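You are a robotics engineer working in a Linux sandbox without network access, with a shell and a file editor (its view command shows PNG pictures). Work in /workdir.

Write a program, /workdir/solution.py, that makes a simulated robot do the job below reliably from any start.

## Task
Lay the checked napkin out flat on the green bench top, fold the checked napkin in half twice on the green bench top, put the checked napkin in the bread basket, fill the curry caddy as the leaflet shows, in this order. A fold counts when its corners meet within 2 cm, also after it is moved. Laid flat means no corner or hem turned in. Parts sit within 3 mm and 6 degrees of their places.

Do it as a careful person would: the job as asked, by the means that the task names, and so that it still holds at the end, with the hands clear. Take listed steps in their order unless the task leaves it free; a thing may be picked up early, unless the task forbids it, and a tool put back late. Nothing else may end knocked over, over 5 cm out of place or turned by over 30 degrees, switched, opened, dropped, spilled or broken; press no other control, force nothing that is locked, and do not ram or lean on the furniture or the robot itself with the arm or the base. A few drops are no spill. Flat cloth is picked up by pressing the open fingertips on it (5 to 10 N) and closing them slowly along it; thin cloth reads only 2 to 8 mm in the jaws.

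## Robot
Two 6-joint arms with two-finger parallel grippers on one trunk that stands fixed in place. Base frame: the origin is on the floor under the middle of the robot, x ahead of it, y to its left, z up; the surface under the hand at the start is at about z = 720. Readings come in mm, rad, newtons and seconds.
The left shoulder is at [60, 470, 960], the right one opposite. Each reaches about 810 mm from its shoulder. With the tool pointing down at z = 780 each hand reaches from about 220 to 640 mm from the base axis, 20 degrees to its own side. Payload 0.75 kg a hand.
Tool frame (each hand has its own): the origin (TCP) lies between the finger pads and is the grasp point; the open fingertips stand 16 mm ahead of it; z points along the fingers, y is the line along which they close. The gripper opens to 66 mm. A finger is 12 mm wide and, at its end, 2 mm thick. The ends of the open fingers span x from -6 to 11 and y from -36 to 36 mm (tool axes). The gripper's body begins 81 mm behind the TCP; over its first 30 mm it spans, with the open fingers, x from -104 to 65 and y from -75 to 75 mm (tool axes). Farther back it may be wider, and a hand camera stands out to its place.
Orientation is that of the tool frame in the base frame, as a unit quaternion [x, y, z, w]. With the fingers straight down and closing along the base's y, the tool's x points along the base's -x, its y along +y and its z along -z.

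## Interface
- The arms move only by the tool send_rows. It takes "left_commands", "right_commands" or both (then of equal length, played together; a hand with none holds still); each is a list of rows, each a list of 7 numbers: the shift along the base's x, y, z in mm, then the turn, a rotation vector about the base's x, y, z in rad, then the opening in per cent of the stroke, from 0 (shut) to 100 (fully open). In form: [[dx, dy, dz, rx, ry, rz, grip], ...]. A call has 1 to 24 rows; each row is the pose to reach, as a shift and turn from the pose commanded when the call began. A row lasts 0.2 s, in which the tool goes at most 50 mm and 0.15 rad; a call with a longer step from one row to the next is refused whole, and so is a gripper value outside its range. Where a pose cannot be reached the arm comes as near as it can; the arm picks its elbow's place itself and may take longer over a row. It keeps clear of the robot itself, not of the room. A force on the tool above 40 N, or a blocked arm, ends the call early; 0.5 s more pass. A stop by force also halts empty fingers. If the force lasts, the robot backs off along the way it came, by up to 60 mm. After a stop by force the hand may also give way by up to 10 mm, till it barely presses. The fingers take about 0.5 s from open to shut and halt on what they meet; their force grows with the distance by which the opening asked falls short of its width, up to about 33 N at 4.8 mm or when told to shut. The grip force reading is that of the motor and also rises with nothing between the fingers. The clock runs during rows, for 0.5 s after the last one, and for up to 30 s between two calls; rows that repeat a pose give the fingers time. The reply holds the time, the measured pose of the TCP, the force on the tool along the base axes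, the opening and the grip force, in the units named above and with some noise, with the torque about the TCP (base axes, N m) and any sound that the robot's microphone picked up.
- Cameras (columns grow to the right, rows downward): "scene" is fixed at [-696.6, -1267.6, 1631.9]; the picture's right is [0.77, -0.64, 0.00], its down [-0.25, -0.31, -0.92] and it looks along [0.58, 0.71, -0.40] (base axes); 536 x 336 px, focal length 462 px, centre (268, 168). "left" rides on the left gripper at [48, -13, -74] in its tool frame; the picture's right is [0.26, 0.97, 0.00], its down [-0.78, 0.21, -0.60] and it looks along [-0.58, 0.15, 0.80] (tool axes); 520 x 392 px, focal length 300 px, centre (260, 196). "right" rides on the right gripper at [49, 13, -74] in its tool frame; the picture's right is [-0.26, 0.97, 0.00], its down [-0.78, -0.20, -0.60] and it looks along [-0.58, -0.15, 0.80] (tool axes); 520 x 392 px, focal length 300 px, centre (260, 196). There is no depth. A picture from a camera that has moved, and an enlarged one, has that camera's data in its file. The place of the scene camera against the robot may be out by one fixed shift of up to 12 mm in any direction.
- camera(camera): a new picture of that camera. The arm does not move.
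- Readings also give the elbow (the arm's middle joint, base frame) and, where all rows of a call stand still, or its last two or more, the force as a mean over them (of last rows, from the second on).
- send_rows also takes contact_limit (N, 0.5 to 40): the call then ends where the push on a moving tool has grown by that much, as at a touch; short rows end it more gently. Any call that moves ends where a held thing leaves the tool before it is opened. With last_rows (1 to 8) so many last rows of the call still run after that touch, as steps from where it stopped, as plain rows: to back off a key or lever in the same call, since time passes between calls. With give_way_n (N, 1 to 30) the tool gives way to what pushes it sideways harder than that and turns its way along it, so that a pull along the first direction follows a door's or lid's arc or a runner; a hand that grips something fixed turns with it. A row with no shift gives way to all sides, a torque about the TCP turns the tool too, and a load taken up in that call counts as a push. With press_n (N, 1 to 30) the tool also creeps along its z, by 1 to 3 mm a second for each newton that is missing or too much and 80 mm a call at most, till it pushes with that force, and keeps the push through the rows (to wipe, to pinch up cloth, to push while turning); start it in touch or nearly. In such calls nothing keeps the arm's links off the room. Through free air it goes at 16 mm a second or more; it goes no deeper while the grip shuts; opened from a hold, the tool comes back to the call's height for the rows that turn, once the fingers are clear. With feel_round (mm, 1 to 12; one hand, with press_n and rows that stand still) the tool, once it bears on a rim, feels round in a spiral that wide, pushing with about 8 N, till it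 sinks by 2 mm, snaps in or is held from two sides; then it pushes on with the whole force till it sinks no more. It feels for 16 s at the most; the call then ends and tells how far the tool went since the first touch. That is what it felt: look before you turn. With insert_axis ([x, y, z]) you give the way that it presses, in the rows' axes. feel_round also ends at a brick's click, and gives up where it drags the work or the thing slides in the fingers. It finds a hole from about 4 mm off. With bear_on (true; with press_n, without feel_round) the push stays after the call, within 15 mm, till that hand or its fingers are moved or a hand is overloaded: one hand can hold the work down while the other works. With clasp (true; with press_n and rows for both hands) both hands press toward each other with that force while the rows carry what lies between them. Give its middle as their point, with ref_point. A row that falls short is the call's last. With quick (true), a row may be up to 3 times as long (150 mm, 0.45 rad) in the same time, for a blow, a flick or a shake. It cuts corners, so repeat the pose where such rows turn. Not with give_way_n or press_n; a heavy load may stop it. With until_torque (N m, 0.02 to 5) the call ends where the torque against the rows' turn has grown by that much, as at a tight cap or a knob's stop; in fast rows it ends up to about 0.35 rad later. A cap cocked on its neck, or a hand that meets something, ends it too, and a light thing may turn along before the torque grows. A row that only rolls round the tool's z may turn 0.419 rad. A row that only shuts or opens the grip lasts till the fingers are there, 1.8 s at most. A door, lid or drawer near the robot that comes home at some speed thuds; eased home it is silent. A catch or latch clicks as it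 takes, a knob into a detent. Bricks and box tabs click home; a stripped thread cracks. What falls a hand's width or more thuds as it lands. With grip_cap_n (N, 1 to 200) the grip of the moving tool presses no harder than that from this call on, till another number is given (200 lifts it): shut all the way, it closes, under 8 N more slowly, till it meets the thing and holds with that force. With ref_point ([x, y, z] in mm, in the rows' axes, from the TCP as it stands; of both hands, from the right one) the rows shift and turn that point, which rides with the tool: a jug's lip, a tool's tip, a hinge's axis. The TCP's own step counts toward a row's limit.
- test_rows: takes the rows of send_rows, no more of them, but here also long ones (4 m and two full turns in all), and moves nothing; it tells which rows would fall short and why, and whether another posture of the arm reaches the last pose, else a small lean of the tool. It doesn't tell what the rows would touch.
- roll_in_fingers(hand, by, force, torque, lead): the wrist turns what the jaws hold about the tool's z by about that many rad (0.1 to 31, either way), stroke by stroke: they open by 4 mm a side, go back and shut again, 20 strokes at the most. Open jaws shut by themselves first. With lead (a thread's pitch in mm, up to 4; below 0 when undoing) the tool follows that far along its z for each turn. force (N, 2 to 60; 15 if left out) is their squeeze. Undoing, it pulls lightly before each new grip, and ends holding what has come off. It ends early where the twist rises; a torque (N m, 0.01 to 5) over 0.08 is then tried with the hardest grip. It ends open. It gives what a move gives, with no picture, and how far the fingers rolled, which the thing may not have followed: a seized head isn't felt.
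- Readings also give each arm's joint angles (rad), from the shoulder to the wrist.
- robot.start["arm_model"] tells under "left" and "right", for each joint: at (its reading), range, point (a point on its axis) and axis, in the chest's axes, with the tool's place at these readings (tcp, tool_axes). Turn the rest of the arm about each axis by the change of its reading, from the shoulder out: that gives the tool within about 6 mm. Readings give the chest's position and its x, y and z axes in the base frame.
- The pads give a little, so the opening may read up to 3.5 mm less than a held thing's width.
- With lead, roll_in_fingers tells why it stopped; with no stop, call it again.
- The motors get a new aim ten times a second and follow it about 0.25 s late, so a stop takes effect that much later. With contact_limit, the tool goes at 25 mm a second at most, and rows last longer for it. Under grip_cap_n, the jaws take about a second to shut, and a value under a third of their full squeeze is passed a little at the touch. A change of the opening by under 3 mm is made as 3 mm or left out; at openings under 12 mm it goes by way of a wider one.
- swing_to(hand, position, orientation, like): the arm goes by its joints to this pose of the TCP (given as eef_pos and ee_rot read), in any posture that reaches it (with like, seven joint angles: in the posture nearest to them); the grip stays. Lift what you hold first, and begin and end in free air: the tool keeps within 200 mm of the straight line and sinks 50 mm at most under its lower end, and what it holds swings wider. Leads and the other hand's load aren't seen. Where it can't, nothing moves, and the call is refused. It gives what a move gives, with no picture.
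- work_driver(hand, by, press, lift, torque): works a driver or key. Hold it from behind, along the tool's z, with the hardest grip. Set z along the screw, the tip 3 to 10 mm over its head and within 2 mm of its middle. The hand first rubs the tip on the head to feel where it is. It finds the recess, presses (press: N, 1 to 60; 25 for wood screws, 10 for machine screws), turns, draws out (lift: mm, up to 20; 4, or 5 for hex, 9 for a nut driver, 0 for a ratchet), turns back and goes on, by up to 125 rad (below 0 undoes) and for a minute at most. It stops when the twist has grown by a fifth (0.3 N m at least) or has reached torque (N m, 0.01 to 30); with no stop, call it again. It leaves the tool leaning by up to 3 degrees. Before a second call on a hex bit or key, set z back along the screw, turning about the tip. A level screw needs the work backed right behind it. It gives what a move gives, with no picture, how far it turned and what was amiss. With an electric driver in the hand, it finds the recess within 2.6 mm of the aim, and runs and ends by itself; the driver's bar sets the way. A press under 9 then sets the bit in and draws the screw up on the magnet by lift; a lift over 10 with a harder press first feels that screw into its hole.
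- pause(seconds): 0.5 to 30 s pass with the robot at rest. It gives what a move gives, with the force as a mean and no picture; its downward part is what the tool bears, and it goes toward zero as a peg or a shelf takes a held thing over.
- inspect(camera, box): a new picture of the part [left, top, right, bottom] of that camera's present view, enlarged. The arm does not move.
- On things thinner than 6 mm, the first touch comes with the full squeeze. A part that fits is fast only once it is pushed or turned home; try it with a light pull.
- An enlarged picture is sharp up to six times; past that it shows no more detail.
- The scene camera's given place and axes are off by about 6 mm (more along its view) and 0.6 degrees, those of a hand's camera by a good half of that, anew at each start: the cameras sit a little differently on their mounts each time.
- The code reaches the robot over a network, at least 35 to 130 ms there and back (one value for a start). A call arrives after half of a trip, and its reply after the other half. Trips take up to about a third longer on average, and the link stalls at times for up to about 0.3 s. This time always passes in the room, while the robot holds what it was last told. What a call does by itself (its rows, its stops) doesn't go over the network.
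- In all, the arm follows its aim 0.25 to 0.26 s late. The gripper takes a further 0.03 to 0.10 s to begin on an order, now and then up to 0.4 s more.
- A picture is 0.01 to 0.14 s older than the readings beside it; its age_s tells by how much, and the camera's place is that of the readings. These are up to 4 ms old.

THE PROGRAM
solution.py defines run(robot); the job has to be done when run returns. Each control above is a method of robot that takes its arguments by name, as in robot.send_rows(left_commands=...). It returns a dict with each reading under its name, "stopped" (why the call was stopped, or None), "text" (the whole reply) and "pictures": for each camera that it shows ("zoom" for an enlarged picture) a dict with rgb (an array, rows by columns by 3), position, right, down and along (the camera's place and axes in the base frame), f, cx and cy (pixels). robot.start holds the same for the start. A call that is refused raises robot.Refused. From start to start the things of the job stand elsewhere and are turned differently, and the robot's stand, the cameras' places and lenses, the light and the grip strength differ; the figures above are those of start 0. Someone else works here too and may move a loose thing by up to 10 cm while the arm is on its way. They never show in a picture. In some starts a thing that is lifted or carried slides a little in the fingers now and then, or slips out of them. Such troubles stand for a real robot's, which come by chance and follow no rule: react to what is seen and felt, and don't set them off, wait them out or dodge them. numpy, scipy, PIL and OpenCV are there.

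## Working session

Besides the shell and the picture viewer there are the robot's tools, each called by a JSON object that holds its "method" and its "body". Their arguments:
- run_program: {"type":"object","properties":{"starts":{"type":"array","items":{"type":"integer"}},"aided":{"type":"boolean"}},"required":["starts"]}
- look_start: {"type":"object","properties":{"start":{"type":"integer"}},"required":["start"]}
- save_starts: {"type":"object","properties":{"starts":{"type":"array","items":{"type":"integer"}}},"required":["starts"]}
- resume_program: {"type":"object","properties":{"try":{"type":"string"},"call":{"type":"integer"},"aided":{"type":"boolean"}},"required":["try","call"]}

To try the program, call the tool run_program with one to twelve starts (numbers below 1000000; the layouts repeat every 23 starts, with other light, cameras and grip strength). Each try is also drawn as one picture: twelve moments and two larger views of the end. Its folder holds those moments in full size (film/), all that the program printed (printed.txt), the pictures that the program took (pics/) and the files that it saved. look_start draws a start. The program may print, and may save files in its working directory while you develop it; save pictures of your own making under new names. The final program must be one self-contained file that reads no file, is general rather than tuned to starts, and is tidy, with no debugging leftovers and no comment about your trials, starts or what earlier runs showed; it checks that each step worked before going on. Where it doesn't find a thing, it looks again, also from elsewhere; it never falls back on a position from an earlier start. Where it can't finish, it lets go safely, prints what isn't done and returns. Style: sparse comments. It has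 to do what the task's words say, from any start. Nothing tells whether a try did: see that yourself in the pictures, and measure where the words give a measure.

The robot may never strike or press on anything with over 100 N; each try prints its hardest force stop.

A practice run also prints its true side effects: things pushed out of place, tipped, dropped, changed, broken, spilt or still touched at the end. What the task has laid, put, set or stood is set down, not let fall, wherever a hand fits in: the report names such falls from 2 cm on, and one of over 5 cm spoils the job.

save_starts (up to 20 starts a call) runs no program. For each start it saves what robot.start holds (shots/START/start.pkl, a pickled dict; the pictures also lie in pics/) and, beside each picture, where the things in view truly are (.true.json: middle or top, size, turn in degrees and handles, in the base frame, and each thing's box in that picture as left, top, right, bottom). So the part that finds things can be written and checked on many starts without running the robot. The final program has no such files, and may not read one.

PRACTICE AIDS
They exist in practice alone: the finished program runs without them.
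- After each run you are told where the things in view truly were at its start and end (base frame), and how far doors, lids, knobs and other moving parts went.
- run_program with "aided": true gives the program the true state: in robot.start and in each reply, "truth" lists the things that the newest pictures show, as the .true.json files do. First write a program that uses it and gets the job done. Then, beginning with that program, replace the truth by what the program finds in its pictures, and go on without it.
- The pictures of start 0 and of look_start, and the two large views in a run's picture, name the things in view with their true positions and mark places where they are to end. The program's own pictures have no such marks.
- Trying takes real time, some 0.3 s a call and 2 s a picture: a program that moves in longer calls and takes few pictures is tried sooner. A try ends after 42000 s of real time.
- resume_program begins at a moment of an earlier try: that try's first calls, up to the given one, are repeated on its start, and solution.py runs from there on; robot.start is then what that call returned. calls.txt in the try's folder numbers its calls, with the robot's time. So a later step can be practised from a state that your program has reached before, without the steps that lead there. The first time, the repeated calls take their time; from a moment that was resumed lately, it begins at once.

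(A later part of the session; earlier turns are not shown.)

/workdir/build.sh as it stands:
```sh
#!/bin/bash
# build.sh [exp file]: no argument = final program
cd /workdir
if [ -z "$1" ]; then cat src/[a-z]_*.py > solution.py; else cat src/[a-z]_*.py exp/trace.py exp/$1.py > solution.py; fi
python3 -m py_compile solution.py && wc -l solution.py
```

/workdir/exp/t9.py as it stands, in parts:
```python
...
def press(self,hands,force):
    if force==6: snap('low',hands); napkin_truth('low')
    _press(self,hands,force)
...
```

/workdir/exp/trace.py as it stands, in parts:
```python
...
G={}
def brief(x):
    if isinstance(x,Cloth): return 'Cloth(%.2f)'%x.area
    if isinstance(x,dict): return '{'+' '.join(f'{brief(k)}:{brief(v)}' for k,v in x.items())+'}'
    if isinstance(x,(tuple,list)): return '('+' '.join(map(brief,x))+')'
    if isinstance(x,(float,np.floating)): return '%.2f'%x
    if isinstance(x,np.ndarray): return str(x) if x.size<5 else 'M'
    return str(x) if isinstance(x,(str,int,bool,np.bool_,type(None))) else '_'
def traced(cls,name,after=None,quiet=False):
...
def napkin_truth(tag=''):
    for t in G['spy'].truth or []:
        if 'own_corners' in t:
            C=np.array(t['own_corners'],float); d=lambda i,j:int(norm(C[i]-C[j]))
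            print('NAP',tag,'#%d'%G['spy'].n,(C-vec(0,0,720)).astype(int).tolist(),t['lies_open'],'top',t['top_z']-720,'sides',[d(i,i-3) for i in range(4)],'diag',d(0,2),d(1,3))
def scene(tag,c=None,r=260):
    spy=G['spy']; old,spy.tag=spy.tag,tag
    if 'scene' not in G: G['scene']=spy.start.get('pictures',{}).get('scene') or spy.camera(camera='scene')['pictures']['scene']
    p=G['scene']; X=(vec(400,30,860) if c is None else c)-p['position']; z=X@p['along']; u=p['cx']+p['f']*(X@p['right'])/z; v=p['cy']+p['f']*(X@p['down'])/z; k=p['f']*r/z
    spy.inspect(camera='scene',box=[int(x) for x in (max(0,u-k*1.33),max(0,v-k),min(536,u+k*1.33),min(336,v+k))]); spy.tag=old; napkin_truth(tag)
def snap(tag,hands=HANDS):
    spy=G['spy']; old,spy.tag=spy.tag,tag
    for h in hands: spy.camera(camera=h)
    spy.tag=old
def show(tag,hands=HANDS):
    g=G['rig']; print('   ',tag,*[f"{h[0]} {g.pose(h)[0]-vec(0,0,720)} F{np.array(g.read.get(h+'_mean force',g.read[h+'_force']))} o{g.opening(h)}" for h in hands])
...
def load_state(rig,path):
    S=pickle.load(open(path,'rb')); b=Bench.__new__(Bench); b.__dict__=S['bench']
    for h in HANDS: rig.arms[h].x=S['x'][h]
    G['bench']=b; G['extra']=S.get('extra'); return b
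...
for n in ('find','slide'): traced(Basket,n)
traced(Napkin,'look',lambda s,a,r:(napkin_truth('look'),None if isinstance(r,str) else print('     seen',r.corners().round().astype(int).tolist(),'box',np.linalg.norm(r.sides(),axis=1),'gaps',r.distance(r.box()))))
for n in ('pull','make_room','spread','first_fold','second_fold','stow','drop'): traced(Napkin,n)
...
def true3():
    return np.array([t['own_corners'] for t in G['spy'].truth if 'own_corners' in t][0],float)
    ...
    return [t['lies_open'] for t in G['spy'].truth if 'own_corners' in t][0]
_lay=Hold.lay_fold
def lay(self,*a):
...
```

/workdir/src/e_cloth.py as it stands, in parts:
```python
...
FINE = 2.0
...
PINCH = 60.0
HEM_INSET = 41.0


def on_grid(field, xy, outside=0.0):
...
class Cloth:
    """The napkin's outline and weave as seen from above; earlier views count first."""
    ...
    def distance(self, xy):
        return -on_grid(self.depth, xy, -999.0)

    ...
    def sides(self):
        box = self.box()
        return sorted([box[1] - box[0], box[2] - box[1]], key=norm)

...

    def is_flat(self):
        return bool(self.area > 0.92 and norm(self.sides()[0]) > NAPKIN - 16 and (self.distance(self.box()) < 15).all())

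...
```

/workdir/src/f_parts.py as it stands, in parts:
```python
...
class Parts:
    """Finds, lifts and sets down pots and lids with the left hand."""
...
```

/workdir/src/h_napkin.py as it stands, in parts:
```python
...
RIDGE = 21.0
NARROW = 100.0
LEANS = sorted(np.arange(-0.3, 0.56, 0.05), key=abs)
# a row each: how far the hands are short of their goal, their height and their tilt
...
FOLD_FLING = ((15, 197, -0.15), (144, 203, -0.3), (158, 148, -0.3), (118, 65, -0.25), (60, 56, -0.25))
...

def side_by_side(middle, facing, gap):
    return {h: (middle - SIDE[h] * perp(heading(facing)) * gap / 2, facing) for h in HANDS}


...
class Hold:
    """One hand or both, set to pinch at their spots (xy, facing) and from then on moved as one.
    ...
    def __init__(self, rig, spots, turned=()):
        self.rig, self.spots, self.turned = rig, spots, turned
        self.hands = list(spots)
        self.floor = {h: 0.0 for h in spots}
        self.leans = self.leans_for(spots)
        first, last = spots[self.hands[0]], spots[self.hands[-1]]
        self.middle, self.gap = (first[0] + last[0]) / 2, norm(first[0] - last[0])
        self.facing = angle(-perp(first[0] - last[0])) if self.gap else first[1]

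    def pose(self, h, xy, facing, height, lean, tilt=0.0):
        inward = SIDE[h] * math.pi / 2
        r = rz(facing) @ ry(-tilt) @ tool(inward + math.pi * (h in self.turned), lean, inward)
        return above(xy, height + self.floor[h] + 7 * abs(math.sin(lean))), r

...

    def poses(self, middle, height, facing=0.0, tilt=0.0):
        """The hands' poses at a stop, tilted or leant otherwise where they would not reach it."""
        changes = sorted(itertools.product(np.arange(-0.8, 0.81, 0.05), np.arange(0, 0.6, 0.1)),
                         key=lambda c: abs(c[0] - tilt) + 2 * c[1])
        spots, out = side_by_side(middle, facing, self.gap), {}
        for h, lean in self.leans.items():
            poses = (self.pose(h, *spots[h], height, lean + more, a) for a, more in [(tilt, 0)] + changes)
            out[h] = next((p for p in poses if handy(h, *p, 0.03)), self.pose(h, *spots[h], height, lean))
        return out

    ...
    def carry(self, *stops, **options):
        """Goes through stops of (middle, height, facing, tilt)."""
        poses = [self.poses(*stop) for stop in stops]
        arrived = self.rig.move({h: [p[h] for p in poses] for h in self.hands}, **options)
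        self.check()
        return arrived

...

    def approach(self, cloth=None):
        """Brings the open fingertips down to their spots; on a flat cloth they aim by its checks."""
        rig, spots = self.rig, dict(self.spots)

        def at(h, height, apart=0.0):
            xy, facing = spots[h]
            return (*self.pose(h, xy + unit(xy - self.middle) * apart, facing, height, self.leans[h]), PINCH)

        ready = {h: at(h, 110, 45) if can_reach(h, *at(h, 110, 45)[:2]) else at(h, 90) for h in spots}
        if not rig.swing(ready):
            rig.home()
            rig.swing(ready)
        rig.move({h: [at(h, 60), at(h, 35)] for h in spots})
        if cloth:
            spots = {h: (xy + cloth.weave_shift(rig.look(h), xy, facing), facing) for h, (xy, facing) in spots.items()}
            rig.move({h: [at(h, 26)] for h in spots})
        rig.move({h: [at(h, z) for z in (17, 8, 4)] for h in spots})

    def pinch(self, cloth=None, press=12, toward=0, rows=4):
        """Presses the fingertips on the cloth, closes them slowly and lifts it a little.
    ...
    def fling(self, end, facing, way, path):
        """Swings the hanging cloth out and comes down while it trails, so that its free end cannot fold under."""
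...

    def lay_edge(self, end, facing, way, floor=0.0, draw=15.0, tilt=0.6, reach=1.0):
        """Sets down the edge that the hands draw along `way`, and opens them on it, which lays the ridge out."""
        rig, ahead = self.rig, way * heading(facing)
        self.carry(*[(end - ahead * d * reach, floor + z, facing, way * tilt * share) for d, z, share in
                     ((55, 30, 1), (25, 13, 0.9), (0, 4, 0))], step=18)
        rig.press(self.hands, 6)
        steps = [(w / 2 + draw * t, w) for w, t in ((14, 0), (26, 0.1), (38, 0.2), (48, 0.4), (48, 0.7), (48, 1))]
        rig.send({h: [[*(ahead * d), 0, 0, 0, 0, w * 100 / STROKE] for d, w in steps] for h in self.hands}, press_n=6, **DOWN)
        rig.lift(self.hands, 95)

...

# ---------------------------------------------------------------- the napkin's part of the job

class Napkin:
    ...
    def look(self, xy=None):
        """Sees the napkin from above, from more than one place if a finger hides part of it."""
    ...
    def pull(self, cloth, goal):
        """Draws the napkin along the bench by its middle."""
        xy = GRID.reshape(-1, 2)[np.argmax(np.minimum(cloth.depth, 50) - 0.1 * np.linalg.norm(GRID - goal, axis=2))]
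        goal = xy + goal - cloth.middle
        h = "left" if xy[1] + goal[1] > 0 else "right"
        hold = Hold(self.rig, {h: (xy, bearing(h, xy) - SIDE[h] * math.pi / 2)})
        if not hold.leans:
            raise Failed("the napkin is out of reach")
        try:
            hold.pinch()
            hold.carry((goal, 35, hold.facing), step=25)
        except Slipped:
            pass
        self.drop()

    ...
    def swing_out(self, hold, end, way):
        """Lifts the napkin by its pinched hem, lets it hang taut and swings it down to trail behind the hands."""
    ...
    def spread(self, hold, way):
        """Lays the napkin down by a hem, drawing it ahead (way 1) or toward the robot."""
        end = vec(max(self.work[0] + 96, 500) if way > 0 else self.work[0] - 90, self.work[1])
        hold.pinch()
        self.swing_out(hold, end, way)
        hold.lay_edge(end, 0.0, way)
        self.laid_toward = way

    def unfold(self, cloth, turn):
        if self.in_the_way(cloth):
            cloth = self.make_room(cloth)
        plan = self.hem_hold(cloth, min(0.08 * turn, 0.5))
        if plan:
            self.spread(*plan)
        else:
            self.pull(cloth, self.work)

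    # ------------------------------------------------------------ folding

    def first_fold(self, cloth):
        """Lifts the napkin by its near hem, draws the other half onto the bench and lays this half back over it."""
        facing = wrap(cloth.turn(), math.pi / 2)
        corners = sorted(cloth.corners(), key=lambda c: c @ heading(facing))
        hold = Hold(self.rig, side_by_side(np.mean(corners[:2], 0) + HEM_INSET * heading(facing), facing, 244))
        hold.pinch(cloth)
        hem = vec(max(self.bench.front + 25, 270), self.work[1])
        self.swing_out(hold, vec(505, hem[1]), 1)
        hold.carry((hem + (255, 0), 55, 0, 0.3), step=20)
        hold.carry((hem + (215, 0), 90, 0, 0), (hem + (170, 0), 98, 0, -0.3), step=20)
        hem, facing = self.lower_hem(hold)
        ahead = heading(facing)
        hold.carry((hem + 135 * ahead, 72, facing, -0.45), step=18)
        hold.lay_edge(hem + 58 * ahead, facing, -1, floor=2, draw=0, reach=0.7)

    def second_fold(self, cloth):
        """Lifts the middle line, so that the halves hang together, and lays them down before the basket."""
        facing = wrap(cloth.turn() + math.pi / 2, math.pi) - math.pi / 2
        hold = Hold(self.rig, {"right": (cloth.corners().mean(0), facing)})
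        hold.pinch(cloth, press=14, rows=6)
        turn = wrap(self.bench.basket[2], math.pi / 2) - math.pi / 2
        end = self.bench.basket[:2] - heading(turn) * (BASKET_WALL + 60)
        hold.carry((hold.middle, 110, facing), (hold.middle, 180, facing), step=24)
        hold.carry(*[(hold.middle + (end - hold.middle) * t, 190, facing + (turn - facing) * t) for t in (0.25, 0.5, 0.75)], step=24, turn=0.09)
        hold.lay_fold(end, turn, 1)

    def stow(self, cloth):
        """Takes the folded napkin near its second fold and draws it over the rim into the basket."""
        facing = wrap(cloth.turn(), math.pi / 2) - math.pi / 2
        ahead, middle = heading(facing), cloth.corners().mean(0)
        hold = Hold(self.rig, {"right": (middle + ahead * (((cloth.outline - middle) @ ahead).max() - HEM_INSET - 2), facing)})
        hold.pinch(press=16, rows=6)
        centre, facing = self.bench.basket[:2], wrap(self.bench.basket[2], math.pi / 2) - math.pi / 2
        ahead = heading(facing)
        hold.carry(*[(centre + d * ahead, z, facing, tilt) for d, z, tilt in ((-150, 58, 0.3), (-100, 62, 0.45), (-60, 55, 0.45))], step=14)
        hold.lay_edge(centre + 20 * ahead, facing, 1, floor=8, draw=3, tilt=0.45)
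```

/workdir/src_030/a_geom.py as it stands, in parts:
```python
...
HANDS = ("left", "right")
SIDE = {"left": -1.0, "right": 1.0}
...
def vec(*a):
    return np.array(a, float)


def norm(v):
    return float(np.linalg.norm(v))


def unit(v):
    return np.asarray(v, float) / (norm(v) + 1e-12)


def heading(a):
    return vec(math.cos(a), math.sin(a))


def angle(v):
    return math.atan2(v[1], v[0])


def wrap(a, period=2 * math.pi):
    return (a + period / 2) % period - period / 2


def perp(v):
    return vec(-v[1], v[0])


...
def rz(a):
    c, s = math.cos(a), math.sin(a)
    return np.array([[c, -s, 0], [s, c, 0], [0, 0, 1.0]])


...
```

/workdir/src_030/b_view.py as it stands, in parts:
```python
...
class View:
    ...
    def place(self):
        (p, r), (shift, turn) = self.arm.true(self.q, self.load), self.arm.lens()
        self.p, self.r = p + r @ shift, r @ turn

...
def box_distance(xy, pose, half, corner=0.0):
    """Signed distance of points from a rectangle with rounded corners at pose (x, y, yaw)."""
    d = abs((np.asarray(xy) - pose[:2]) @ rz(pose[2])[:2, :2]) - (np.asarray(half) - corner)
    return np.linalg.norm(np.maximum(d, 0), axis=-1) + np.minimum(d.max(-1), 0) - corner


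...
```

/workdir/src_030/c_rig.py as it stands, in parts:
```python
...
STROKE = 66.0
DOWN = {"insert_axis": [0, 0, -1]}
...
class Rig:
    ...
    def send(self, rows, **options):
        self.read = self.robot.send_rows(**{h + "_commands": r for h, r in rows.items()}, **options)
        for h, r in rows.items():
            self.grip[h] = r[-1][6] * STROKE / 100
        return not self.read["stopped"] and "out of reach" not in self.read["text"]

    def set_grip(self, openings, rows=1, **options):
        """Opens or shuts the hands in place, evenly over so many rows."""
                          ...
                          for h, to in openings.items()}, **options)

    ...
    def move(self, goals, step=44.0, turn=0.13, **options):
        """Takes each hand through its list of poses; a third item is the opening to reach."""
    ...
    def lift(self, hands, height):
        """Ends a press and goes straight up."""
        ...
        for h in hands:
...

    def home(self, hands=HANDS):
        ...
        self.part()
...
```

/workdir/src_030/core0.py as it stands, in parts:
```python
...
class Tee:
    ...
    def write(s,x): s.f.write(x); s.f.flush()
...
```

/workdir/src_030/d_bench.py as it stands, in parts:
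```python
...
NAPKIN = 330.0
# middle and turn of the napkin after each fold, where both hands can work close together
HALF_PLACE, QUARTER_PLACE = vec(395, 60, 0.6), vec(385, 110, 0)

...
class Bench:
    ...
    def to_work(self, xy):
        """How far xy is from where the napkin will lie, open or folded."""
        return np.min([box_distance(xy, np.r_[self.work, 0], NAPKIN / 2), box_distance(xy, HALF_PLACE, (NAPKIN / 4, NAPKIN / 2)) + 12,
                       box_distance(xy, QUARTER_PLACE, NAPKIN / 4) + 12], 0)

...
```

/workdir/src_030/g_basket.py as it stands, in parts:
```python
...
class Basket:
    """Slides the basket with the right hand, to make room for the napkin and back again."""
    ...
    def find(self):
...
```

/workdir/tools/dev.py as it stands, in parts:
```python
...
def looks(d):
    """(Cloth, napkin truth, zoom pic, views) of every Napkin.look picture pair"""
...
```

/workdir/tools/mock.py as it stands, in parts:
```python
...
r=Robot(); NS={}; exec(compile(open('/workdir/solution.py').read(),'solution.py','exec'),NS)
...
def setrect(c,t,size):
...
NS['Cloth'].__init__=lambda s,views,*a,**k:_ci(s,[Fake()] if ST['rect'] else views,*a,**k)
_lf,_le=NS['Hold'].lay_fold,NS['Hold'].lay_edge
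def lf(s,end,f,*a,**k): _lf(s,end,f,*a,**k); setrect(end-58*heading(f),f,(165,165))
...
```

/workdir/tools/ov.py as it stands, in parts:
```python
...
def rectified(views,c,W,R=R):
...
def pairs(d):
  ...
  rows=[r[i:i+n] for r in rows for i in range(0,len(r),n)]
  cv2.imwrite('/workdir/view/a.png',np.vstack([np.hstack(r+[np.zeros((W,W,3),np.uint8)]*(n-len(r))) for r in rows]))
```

```bash
cd /workdir && cp -r src src_032 && python3 - <<'E'
import re
p='src/h_napkin.py'; s=open(p).read()
def rep(a,b,cnt=1):
    global s
    assert s.count(a)>=1,a
    s=s.replace(a,b)
rep('''NARROW = 100.0
''','''WIDE, NARROW = 270.0, 100.0
''')
rep('''def side_by_side(middle, facing, gap):
    return {h: (middle - SIDE[h] * perp(heading(facing)) * gap / 2, facing) for h in HANDS}
''','''def side_by_side(middle, facing, gap, toe=0.0):
    return {h: (middle - SIDE[h] * perp(heading(facing)) * gap / 2, facing + SIDE[h] * toe) for h in HANDS}


def between(left, right):
    """The middle, facing and gap of a pair of points."""
    return (left + right) / 2, angle(-perp(left - right)), norm(left - right)
''')
rep('''        self.middle, self.gap = (first[0] + last[0]) / 2, norm(first[0] - last[0])
        self.facing = angle(-perp(first[0] - last[0])) if self.gap else first[1]
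''','''        self.middle, self.facing, self.gap = between(first[0], last[0]) if len(spots) == 2 else (*first, 0.0)
''')
rep('def poses(self, middle, height, facing=0.0, tilt=0.0):','def poses(self, middle, height, facing=0.0, tilt=0.0, toe=0.0):')
rep('side_by_side(middle, facing, self.gap), {}','side_by_side(middle, facing, self.gap, toe), {}')
rep('''        """Goes through stops of (middle, height, facing, tilt)."""
        poses = [self.poses(*stop) for stop in stops]
''','''        """Goes through stops of (middle, height, facing, tilt, toe)."""
        poses = [self.poses(*stop) for stop in stops]
        self.middle, _, self.facing = (*stops[-1], 0.0)[:3]
''')
rep('''    def approach(self, cloth=None):
        """Brings the open fingertips''','''    def approach(self, cloth=None, opening=PINCH):
        """Brings the fingertips''')
rep('height, self.leans[h]), PINCH)','height, self.leans[h]), opening)')
a=s.index('    def lay_edge('); b=s.index('# ---------------------------------------------------------------- the napkin\'s part')
s=s[:a]+'''    def lay_edge(self, end, way):
        """Sets down the hem that the hands draw along `way`, and opens them on it, which lays the ridge out."""
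        rig, ahead = self.rig, vec(way, 0)
        self.carry(*[(end - ahead * d, z, 0, way * tilt) for d, z, tilt in ((55, 30, 0.6), (25, 13, 0.54), (0, 4, 0))], step=18)
        rig.press(self.hands, 6)
        steps = ((7, 14), (14.5, 26), (22, 38), (30, 48), (34.5, 48), (39, 48))
        rig.send({h: [[way * d, 0, 0, 0, 0, 0, w * 100 / STROKE] for d, w in steps] for h in self.hands}, press_n=6, **DOWN)
        rig.lift(self.hands, 95)

    def topple(self):
        """Opens the jaws a little and tips the ridge over ahead as they leave."""
        self.rig.set_grip({h: 22 for h in self.hands})
        away = self.poses(self.middle + 12 * heading(self.facing), 36, self.facing, -0.3), self.poses(self.middle, 105, self.facing)
        self.rig.move({h: [p[h] for p in away] for h in self.hands}, step=22)

    def slide(self, *pairs):
        """Presses the shut fingertips on the cloth and draws them to each pair of points in turn."""
        rig = self.rig
        self.approach(opening=0)
        rig.press(self.hands, 8)
        heights = {h: rig.pose(h)[0][2] for h in HANDS}
        stops = [side_by_side(*between(*pair)) for pair in pairs]
        poses = [{h: self.pose(h, *stop[h], 0, self.leans[h]) for h in HANDS} for stop in stops]
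        rig.move({h: [(np.r_[p[h][0][:2], heights[h]], p[h][1]) for p in poses] for h in HANDS}, step=10, turn=0.06, press_n=8, **DOWN)
        rig.lift(HANDS, 95)


'''+s[b:]
rep("hold.lay_edge(end, 0.0, way)","hold.lay_edge(end, way)")
a=s.index('    # ------------------------------------------------------------ folding')
s=s[:a]+'''    # ------------------------------------------------------------ folding

    def near_corners(self, hem, facing):
        """The corners of the hem on the bench as the holding hands see them, each with its gap; None if one is not seen."""
        ahead, found = heading(facing), []
        for h, (xy, _) in side_by_side(hem, facing, NAPKIN).items():
            cloth = Cloth([self.rig.look(h)], self.bench)
            found.append(cloth.found and cloth.corner(xy, np.array([ahead, SIDE[h] * perp(ahead)])))
        return found if all(found) else None

    def lay_lower_half(self, hold):
        """Draws the free half of the napkin onto the bench. Returns its hem's middle and facing if it lies flat."""
        hem = vec(max(self.bench.front + 28, 278), self.work[1])
        self.swing_out(hold, vec(505, hem[1]), 1)
        hold.carry((hem + (255, 0), 55, 0, 0.3), (hem + (215, 0), 90), (hem + (180, 0), 108, 0, -0.25, 0.38), step=20)
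        corners = self.near_corners(hem, 0.0)
        if corners and max(gap for _, gap in corners) < CORNER_GAP:
            hem, facing, length = between(*[xy for xy, _ in corners])
            if abs(length - NAPKIN) < 14:
                return hem, facing
        return None

    def lay_upper_half(self, hold, hem, facing):
        """Brings the held hem back over the other one. Returns the latter's middle and facing if they will meet."""
        ahead = heading(facing)
        hold.carry(*[(hem + d * ahead, z, facing, tilt) for d, z, tilt in
                     ((135, 72, -0.45), (96, 32, -0.55), (75, 15, -0.55), (52, 8, -0.5))], step=18)
        corners = self.near_corners(hem, facing)
        if corners:
            tips = [self.rig.pose(h)[0][:2] for h in HANDS]
            short = [(tip - xy) @ ahead for tip, (xy, _) in zip(tips, corners)]
            if max(abs(d - HEM_INSET - RIDGE) for d in short) < 14:
                return between(*[tip - d * ahead for tip, d in zip(tips, short)])[:2]
        return None

    def smooth(self, hem, facing, slack):
        """Draws the slack out of the upper half, holding it near the fold, and slides both halves to their place."""
        def points(hem, facing, near, more=0.0):
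            far, near = [hem + rz(facing)[:2, :2] @ p for p in ((148, 80), (near, 0))]
            return far + more * unit(far - near), near - more * unit(far - near)

        hold = Hold(self.rig, side_by_side(*between(*points(hem, facing, 55))), ["left"])
        if not hold.leans:
            return
        goal = HALF_PLACE[:2] - NAPKIN / 4 * heading(HALF_PLACE[2])
        hold.slide(points(hem + slack * 0.6 * heading(facing), facing, 55 - slack, 8), points(goal, HALF_PLACE[2], 55 - slack, 8))

    def first_fold(self, cloth):
        """Lifts the napkin by its near hem, draws the other half onto the bench and lays this half back over it."""
        facing = wrap(cloth.turn(), math.pi / 2)
        corners = sorted(cloth.corners(), key=lambda c: c @ heading(facing))
        hold = Hold(self.rig, side_by_side(np.mean(corners[:2], 0) + HEM_INSET * heading(facing), facing, WIDE))
        hold.pinch(cloth)
        for _ in range(5):
            hem = self.lay_lower_half(hold)
            hem = hem and self.lay_upper_half(hold, *hem)
            if hem:
                hold.topple()
                self.smooth(*hem, 2 * RIDGE)
                return
        self.spread(hold, -1)

    def second_fold(self, cloth):
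        """Lifts the middle line, so that the halves hang together, and lays them down with their fold toward the basket."""
        start, facing = cloth.corners().mean(0), wrap(cloth.turn(), math.pi)
        hold = Hold(self.rig, side_by_side(start, facing, NARROW), ["left"])
        hold.pinch(cloth, press=14, rows=6)
        end, turn = QUARTER_PLACE[:2], QUARTER_PLACE[2]
        hold.carry((start, 110, facing), (start, 180, facing), step=24)
        hold.carry(*[(start + (end - start) * t, 190, facing + (turn - facing) * t) for t in (0.25, 0.5, 0.75)], step=24, turn=0.09)
        hold.fling(end, turn, 1, FOLD_FLING)
        hold.carry(*[(end - heading(turn) * d, z, turn, tilt) for d, z, tilt in ((45, 42, -0.3), (20, 26, -0.35), (0, 12, -0.4))], step=20)
        hold.topple()

    def stow(self, cloth):
        """Takes the folded napkin by its second fold and draws it over the rim into the basket."""
        facing = QUARTER_PLACE[2] + wrap(cloth.turn() - QUARTER_PLACE[2], math.pi / 2)
        ahead, middle = heading(facing), cloth.corners().mean(0)
        hold = Hold(self.rig, {"right": (middle + ahead * (cloth.reach(middle, ahead) - 16), facing)})
        centre, turn = self.bench.basket[:2], wrap(self.bench.basket[2], math.pi / 2) - math.pi / 2
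        hold.pinch(toward=-1, rows=6)
        ahead = heading(turn)
        gate = centre - 190 * ahead
        hold.carry(((hold.middle + gate) / 2, 45, angle(gate - hold.middle), 0.3), step=16)
        hold.carry(*[(centre + d * ahead, z, turn, tilt) for d, z, tilt in
                     ((-190, 52, 0.3), (-130, 72, 0.3), (-60, 68, 0.3), (0, 46, 0.3), (28, 24, 0.2), (44, 12, 0))], step=16)
        self.rig.move({"right": [(*hold.poses(centre + d * ahead, z, turn)["right"], 36) for d, z in ((56, 12), (56, 105))]}, step=14)
'''
rep('''        hold.pinch()
        self.swing_out(hold, end, way)
''','''        self.swing_out(hold, end, way)
''')
rep('''        if plan:
            self.spread(*plan)''','''        if plan:
            plan[0].pinch()
            self.spread(*plan)''')
open(p,'w').write(s)

p='src/d_bench.py'; s=open(p).read()
rep('''# middle and turn of the napkin after each fold, where both hands can work close together
HALF_PLACE, QUARTER_PLACE = vec(395, 60, 0.6), vec(385, 110, 0)''','''# where both hands can work close together: the middle of the napkin folded once, and the second fold
HALF_PLACE, QUARTER_PLACE = vec(390, 55, 0.45), vec(450, 20, -0.6)''')
rep('''        return np.min([box_distance(xy, np.r_[self.work, 0], NAPKIN / 2), box_distance(xy, HALF_PLACE, (NAPKIN / 4, NAPKIN / 2)) + 12,
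                       box_distance(xy, QUARTER_PLACE, NAPKIN / 4) + 12], 0)''','''        return np.minimum(box_distance(xy, np.r_[self.work, 0], NAPKIN / 2),
                          box_distance(xy, HALF_PLACE, (NAPKIN / 4, NAPKIN / 2)) + 12)''')
open(p,'w').write(s)

p='src/e_cloth.py'; s=open(p).read()
rep('''HEM_INSET = 41.0
''','''HEM_INSET = 41.0
CORNER_GAP = 11.0
''')
a=s.index('    def is_flat(')
s=s[:a]+'''    def reach(self, start, ahead):
        """How far the cloth goes on from a point on it."""
        steps = np.arange(0, 250.0)
        return float(np.argmax(self.distance(start + np.outer(steps, ahead)) > 0))

    def corner(self, near, inward):
        """Where the edges meet that run from near there along the rows of `inward`, and how far off the cloth stays."""
        local = (self.outline - near) @ inward.T
        local = local[(local < 80).all(1)]
        if not len(local):
            return None
        xy = near + (local.min(0) - FINE / 2) @ inward
        return xy, float(self.distance(xy))

    def box_corners(self):
        box = self.box()
        return [self.corner(box[i], np.array([unit(box[i - k] - box[i]) for k in (1, 3)])) or (box[i], 80.0) for i in range(4)]

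    def corners(self):
        return np.array([xy for xy, _ in self.box_corners()])

    def is_flat(self):
        corners = self.corners()
        shortest = min(norm(corners[i] - corners[i - 1]) for i in range(4))
        return self.area > 0.92 and shortest > NAPKIN - 14 and max(gap for _, gap in self.box_corners()) < CORNER_GAP

    def is_folded(self, length):
        """Whether the layers lie on each other as a rectangle that long and half a napkin wide."""
        wide, long = map(norm, self.sides())
        return bool(NAPKIN / 2 - 22 < wide < NAPKIN / 2 + 10 and length - 22 < long < length + 14
                    and (self.distance(self.box()) < 20).all())
'''
open(p,'w').write(s)
E
cat > /tmp/flat.py <<'E'
import sys; sys.path.insert(0,'/workdir/tools')
from dev import *
for d in sorted(glob.glob('/workdir/runs/029_*')+glob.glob('/workdir/runs/031_*')):
    for c,T,q,v in looks(d):
        if T and T['lies_open']>.9 and c.found and c.hidden is None:
            C=c.corners(); K=np.array(T['own_corners'],float)
            print(d[-11:],q['n'],T['lies_open'],'area %.2f'%c.area,'gaps',np.round([g for _,g in c.box_corners()]),'sides',np.round([norm(C[i]-C[i-1]) for i in range(4)]),'true',np.round([norm(K[i]-K[i-1]) for i in range(4)]),'top',T['top_z']-720,c.is_flat())
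E
python3 /tmp/flat.py
```

```text
029_start13 175 0.97 area 1.02 gaps [3. 9. 3. 7.] sides [334. 340. 336. 330.] true [329. 336. 328. 322.] top 14.0 True
029_start16 224 0.91 area 0.94 gaps [ 3. 10.  9. 11.] sides [340. 302. 335. 330.] true [329. 259. 328. 330.] top 20.0 False
029_start17 147 0.93 area 0.97 gaps [ 8.  8. 44. 10.] sides [323. 334. 335. 328.] true [327. 277. 275. 301.] top 14.0 False
029_start17 172 0.95 area 0.98 gaps [ 6.  6. 37.  9.] sides [326. 340. 329. 338.] true [332. 281. 281. 320.] top 14.0 False
029_start17 246 0.96 area 1.00 gaps [ 6.  5. 36. 12.] sides [334. 340. 332. 336.] true [336. 279. 289. 331.] top 13.0 False
029_start18 170 0.96 area 0.99 gaps [ 8. 16.  6. 12.] sides [327. 336. 332. 338.] true [321. 312. 313. 324.] top 13.0 False
029_start18 244 0.97 area 1.00 gaps [10.  7.  9.  6.] sides [338. 335. 339. 328.] true [324. 332. 326. 322.] top 11.0 True
029_start19 90 0.93 area 0.96 gaps [11. 10.  7.  7.] sides [331. 331. 334. 325.] true [313. 316. 328. 325.] top 21.0 False
029_start20 214 0.92 area 0.95 gaps [10.  7.  9. 12.] sides [326. 326. 322. 328.] true [302. 315. 320. 301.] top 16.0 False
029_start21 210 0.93 area 0.96 gaps [ 9.  5. 11.  5.] sides [334. 340. 305. 335.] true [264. 329. 330. 328.] top 18.0 False
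029_start22 127 0.97 area 1.00 gaps [ 5. 10.  5.  8.] sides [333. 338. 328. 340.] true [329. 331. 323. 335.] top 11.0 True
/031_start0 231 0.92 area 0.95 gaps [25.  8. 19.  8.] sides [327. 315. 333. 330.] true [300. 303. 315. 266.] top 17.0 False
/031_start0 288 0.95 area 0.97 gaps [10. 17.  5. 22.] sides [324. 334. 326. 337.] true [305. 310. 315. 298.] top 13.0 False
/031_start1 228 0.92 area 0.94 gaps [ 9. 16. 11. 14.] sides [332. 330. 338. 330.] true [310. 316. 324. 330.] top 26.0 False
/031_start1 256 0.95 area 0.98 gaps [15.  8. 31.  9.] sides [334. 340. 334. 336.] true [298. 324. 316. 303.] top 22.0 False
031_start10 155 0.96 area 0.98 gaps [ 7.  6. 13. 45.] sides [322. 340. 339. 331.] true [268. 332. 331. 283.] top 20.0 False
031_start13 272 0.99 area 1.03 gaps [5. 7. 8. 8.] sides [336. 339. 338. 339.] true [330. 328. 333. 331.] top 10.0 True
/031_start2 224 0.99 area 1.00 gaps [ 6. 10.  7.  7.] sides [334. 330. 338. 338.] true [334. 326. 329. 326.] top 17.0 True
/031_start3 160 0.92 area 0.94 gaps [16.  5. 22. 10.] sides [336. 321. 331. 325.] true [321. 312. 296. 315.] top 20.0 False
/031_start3 188 0.98 area 1.00 gaps [ 6.  8. 10.  9.] sides [336. 336. 330. 333.] true [334. 320. 322. 330.] top 10.0 True
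/031_start5 252 0.94 area 0.97 gaps [ 8.  6. 12. 36.] sides [311. 337. 338. 320.] true [331. 275. 249. 327.] top 19.0 False
/031_start6 173 1.0 area 1.03 gaps [ 6.  6. 10.  6.] sides [340. 339. 342. 336.] true [337. 334. 327. 334.] top 10.0 True
/031_start7 169 0.92 area 0.95 gaps [ 4. 10. 17.  9.] sides [331. 336. 319. 341.] true [329. 290. 306. 330.] top 28.0 False
/031_start8 126 0.99 area 1.01 gaps [3. 6. 7. 7.] sides [340. 335. 334. 337.] true [335. 333. 325. 334.] top 8.0 True
/031_start9 171 0.95 area 0.97 gaps [ 7. 12.  6. 28.] sides [330. 332. 330. 329.] true [330. 291. 302. 313.] top 18.0 False
/031_start9 199 0.94 area 0.97 gaps [10.  6. 11.  6.] sides [331. 332. 331. 323.] true [318. 330. 310. 327.] top 17.0 False
/031_start9 226 0.93 area 0.96 gaps [13.  8.  9.  7.] sides [329. 333. 330. 336.] true [312. 325. 333. 326.] top 20.0 False
/031_start9 254 0.94 area 0.97 gaps [5. 6. 5. 7.] sides [336. 338. 326. 328.] true [332. 323. 320. 332.] top 17.0 True
```

```bash
cd /workdir && cat > /tmp/v.py <<'E'
import sys; sys.path.insert(0,'/workdir/tools')
from ov import *
ims=[]
for d,ns in (('029_start19',(90,)),('029_start20',(214,)),('031_start9',(199,226,254)),('031_start1',(228,)),('029_start18',(170,244))):
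    for views,T,n in pairs('/workdir/runs/'+d):
        if n in ns:
            c=np.array(T['centre'][:2]); im=rectified(views,c,380,195)
            for k in T['own_corners']: cv2.circle(im,(int((c[1]+195-k[1])/390*380),int((c[0]+195-k[0])/390*380)),3,(255,0,0),-1)
            cv2.putText(im,f"{d} #{n} {T['lies_open']}",(2,13),0,.5,(0,255,255),1); ims.append(im)
cv2.imwrite('/workdir/view/a.png',np.vstack([np.hstack(ims[:4]),np.hstack(ims[4:8])]))
E
python3 /tmp/v.py
```

```text
(no output)
```

View /workdir/view/a.png

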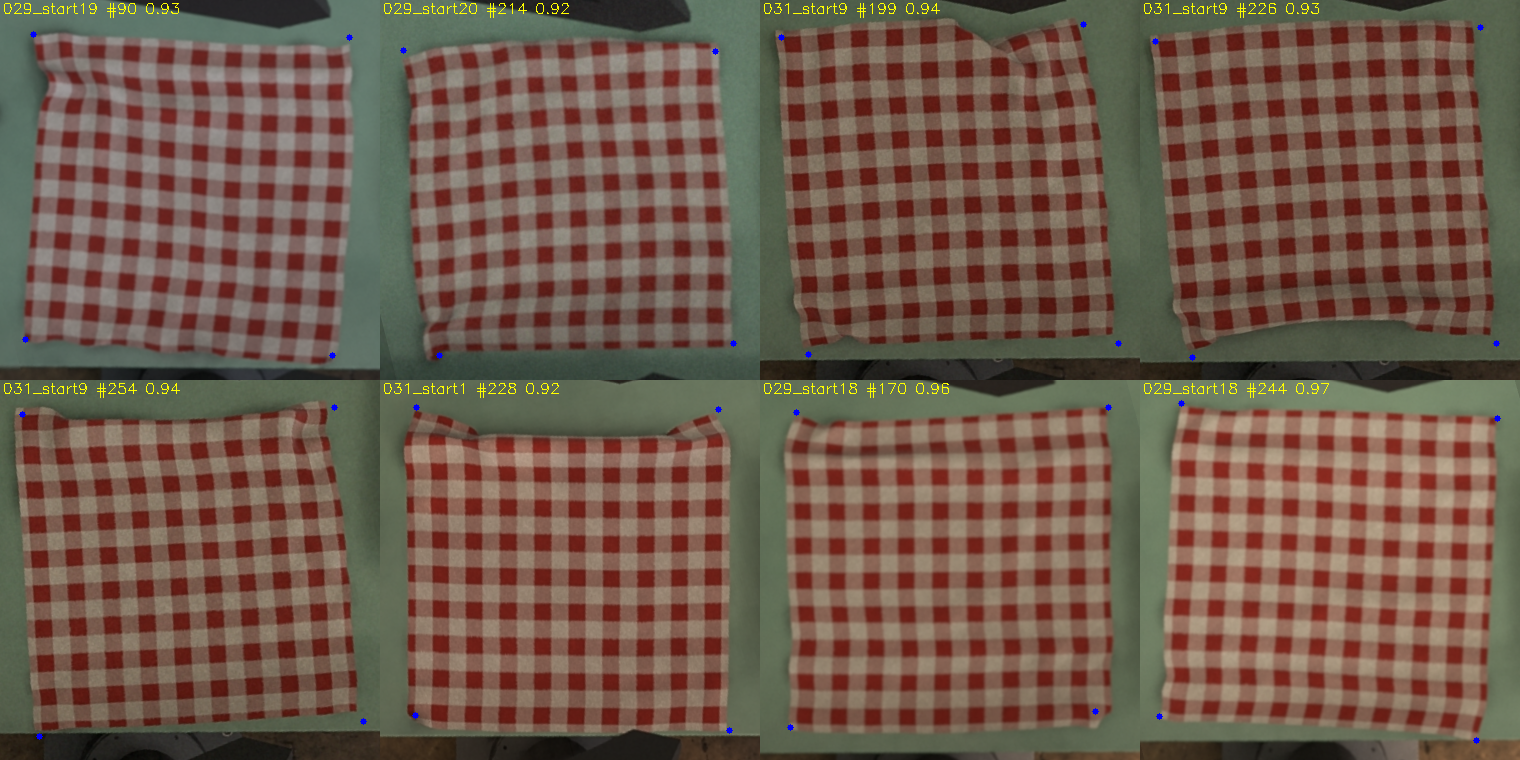

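```bash
cd /workdir && python3 - <<'E'
def edit(p,*pairs):
    s=open(p).read()
    for a,b in pairs:
        assert s.count(a)==1,(a,s.count(a)); s=s.replace(a,b)
    open(p,'w').write(s)
s=open('src/e_cloth.py').read(); a=s.index('    def box_corners(')
s=s[:a]+'''    def corners(self):
        box = self.box()
        found = [self.corner(box[i], np.array([unit(box[i - k] - box[i]) for k in (1, 3)])) for i in range(4)]
        return np.array([c[0] if c else xy for c, xy in zip(found, box)])

    def lengths(self):
        corners = self.corners()
        return np.sort(np.linalg.norm(corners - np.roll(corners, 1, 0), axis=1))

    def bite(self):
        """How deep the worst gap in a corner or an edge is."""
        corners = self.corners()
        return float(self.distance(np.linspace(corners, np.roll(corners, 1, 0), 40)).max())

    def is_flat(self):
        return self.area > 0.95 and self.lengths()[0] > NAPKIN - 12 and self.bite() < CORNER_GAP

    def is_folded(self, length):
        """Whether the layers lie on each other as a rectangle that long and half a napkin wide."""
        wide, long = map(norm, self.sides())
        return bool(NAPKIN / 2 - 22 < wide < NAPKIN / 2 + 10 and length - 22 < long < length + 14
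                    and (self.distance(self.box()) < 20).all())
'''
s=s.replace('CORNER_GAP = 11.0','CORNER_GAP = 12.5')
open('src/e_cloth.py','w').write(s)
s=open('exp/trace.py').read(); a=s.index('_lay=Hold.lay_fold')
s=s[:a]+'''def spread_of():
    C=true3(); return sorted(int(norm(C[i]-C[j])) for i in range(4) for j in range(i))
def after(tag,pic=False,hands=False):
    def f(s,a,r):
        if hands: show(tag,getattr(s,'hands',HANDS))
        if pic: scene(tag,vec(400,20,750),190)
        else: snap(tag,['right']); napkin_truth(tag)
    return f
traced(Hold,'fling',after('flung',hands=True),quiet=True)
traced(Hold,'topple',after('toppled',True),quiet=True)
traced(Hold,'slide',lambda s,a,r:(print('     leans',brief(s.leans)),show('slid')),quiet=True)
traced(Napkin,'near_corners',lambda s,a,r:(show('nc'),napkin_truth('nc')))
for n in ('lay_lower_half','lay_upper_half','smooth'): traced(Napkin,n)
'''
s=s.replace("'gaps',r.distance(r.box())","'lengths',r.lengths(),'bite %.1f'%r.bite(),'D',spread_of()")
open('exp/trace.py','w').write(s)
s=open('tools/mock.py').read(); a=s.index("_lf,_le=NS"); b=s.index("_sl=NS")
s=s[:a]+'''def hook(cls,name,f):
    g=getattr(NS[cls],name)
    def w(s,*a,**k):
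        out=g(s,*a,**k); f(s,*a); return out
    setattr(NS[cls],name,w)
hook('Hold','lay_edge',lambda s,end,way:setrect(end-vec(way*100,0),0.02,(330,330)))
hook('Napkin','swing_out',lambda s,*a:setrect(vec(283+82,s.work[1]),0.03,(165,330)))
hook('Hold','slide',lambda s,*a:setrect(HALF_PLACE[:2],HALF_PLACE[2],(165,330)))
hook('Napkin','second_fold',lambda s,*a:setrect(QUARTER_PLACE[:2]-61*heading(QUARTER_PLACE[2]),QUARTER_PLACE[2],(165,165)))
hook('Napkin','stow',lambda s,*a:setrect(s.bench.basket[:2],0,(165,165)))
'''+s[b:]
open('tools/mock.py','w').write(s)
E
cat > exp/t10.py <<'E'
def body(rig):
    bench=load_state(rig,'/workdir/runs/031_start8/state.pkl')
    parts=Parts(rig,bench); basket=Basket(rig,bench); nap=Napkin(rig,bench,parts,basket)
    G['limit']=390
    cloth=nap.look()
    nap.first_fold(cloth); cloth=nap.look(); print('BASE',G['spy'].n)
    if spread_of()[1]>35: return
    nap.second_fold(cloth); cloth=nap.look(); print('BASE',G['spy'].n)
    if cloth.area>.33: return
    rig.home(['left']); nap.stow(cloth); basket.find(); napkin_truth('end')
E
./build.sh t10 && FLAT=1 python3 tools/mock.py 8 2>&1 | cut -c1-250 | head -30; cut -c1-220 /tmp/mock_start8/log.txt | grep -v NAP; python3 /tmp/flat.py 2>&1 | tail -3
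```

```text
1829 solution.py
mock time 43.6
 look #0-3 t=2 () -> Cloth(0.99)
     seen [[256, 197], [262, -134], [594, -128], [588, 204]] box [332. 332.] lengths [331.3 332.  332.  332. ] bite 18.6 D [314, 317, 321, 328, 441, 463]
   weave_shift #7-7 t=7 (_ [297.3 167.1] 0.02) -> [ 15.9 -10.9]
   weave_shift #8-8 t=7 (_ [ 302.7 -102.8] 0.02) -> [17.5 -3.4]
    touch l [304.3 159.8   2.4] F[0 0 0] o60.0 r [ 309.7 -112.2   -2. ] F[0 0 0] o60.0
     spots {left:([297.3 167.1] 0.02) right:([ 302.7 -102.8] 0.02)} leans {left:-0.00 right:-0.00} floor {left:1.40 right:-2.98}
    up l [309.8 152.1  55.1] F[0 0 0] o2.0 r [ 316.3 -103.5   52.9] F[0 0 0] o2.0
     gap 327
    flung l [411.5 179.9  61.7] F[0 0 0] o2.0 r [ 409.9 -141.    57.3] F[0 0 0] o2.0
   near_corners #24-26 t=26 ([280.  20.] 0.00) -> (([277. 185.] 4.36) ([ 285. -147.] 4.36))
    nc l [460.5 180.9 111.2] F[0 0 0] o2.0 r [ 460.2 -140.8  107.3] F[0 0 0] o2.0
  lay_lower_half #15-26 t=26 (_) -> ([281.  19.] 0.02)
   near_corners #27-29 t=29 ([281.  19.] 0.02) -> (([276.7 183.3] 3.44) ([ 286.3 -148.2] 4.34))
    nc l [329.9 184.2  13.3] F[0 0 0] o2.0 r [ 338.3 -144.     9.3] F[0 0 0] o2.0
  lay_upper_half #26-29 t=29 (_ [281.  19.] 0.02) -> ([281.4  18.8] 0.03)
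    touch l [428.  110.4   4.7] F[0 0 0] o2.0 r [328.   17.7   0.8] F[0 0 0] o2.0
     leans {left:0.30 right:0.30}
    slid l [422.7 157.1 112. ] F[0 0 0] o2.0 r [333.6  24.5 110.4] F[0 0 0] o2.0
  smooth #32-38 t=42 ([281.4  18.8] 0.03 42.00) -> None
 first_fold #3-38 t=42 (Cloth(0.99)) -> None
 look #38-41 t=44 () -> Cloth(0.49)
     seen [[243, 168], [387, -131], [537, -58], [393, 241]] box [167. 332.] lengths [166.9 166.9 331.8 332. ] bite 26.3 D [165, 165, 330, 330, 368, 368]
BASE 41
END t=44 real 3
    print(d[-11:],q['n'],T['lies_open'],'area %.2f'%c.area,'gaps',np.round([g for _,g in c.box_corners()]),'sides',np.round([norm(C[i]-C[i-1]) for i in range(4)]),'true',np.round([norm(K[i]-K[i-1]) for i in range(4)]),'top',T['top_z']-720,c.is_flat())
                                                                                         ^^^^^^^^^^^^^
AttributeError: 'Cloth' object has no attribute 'box_corners'
```

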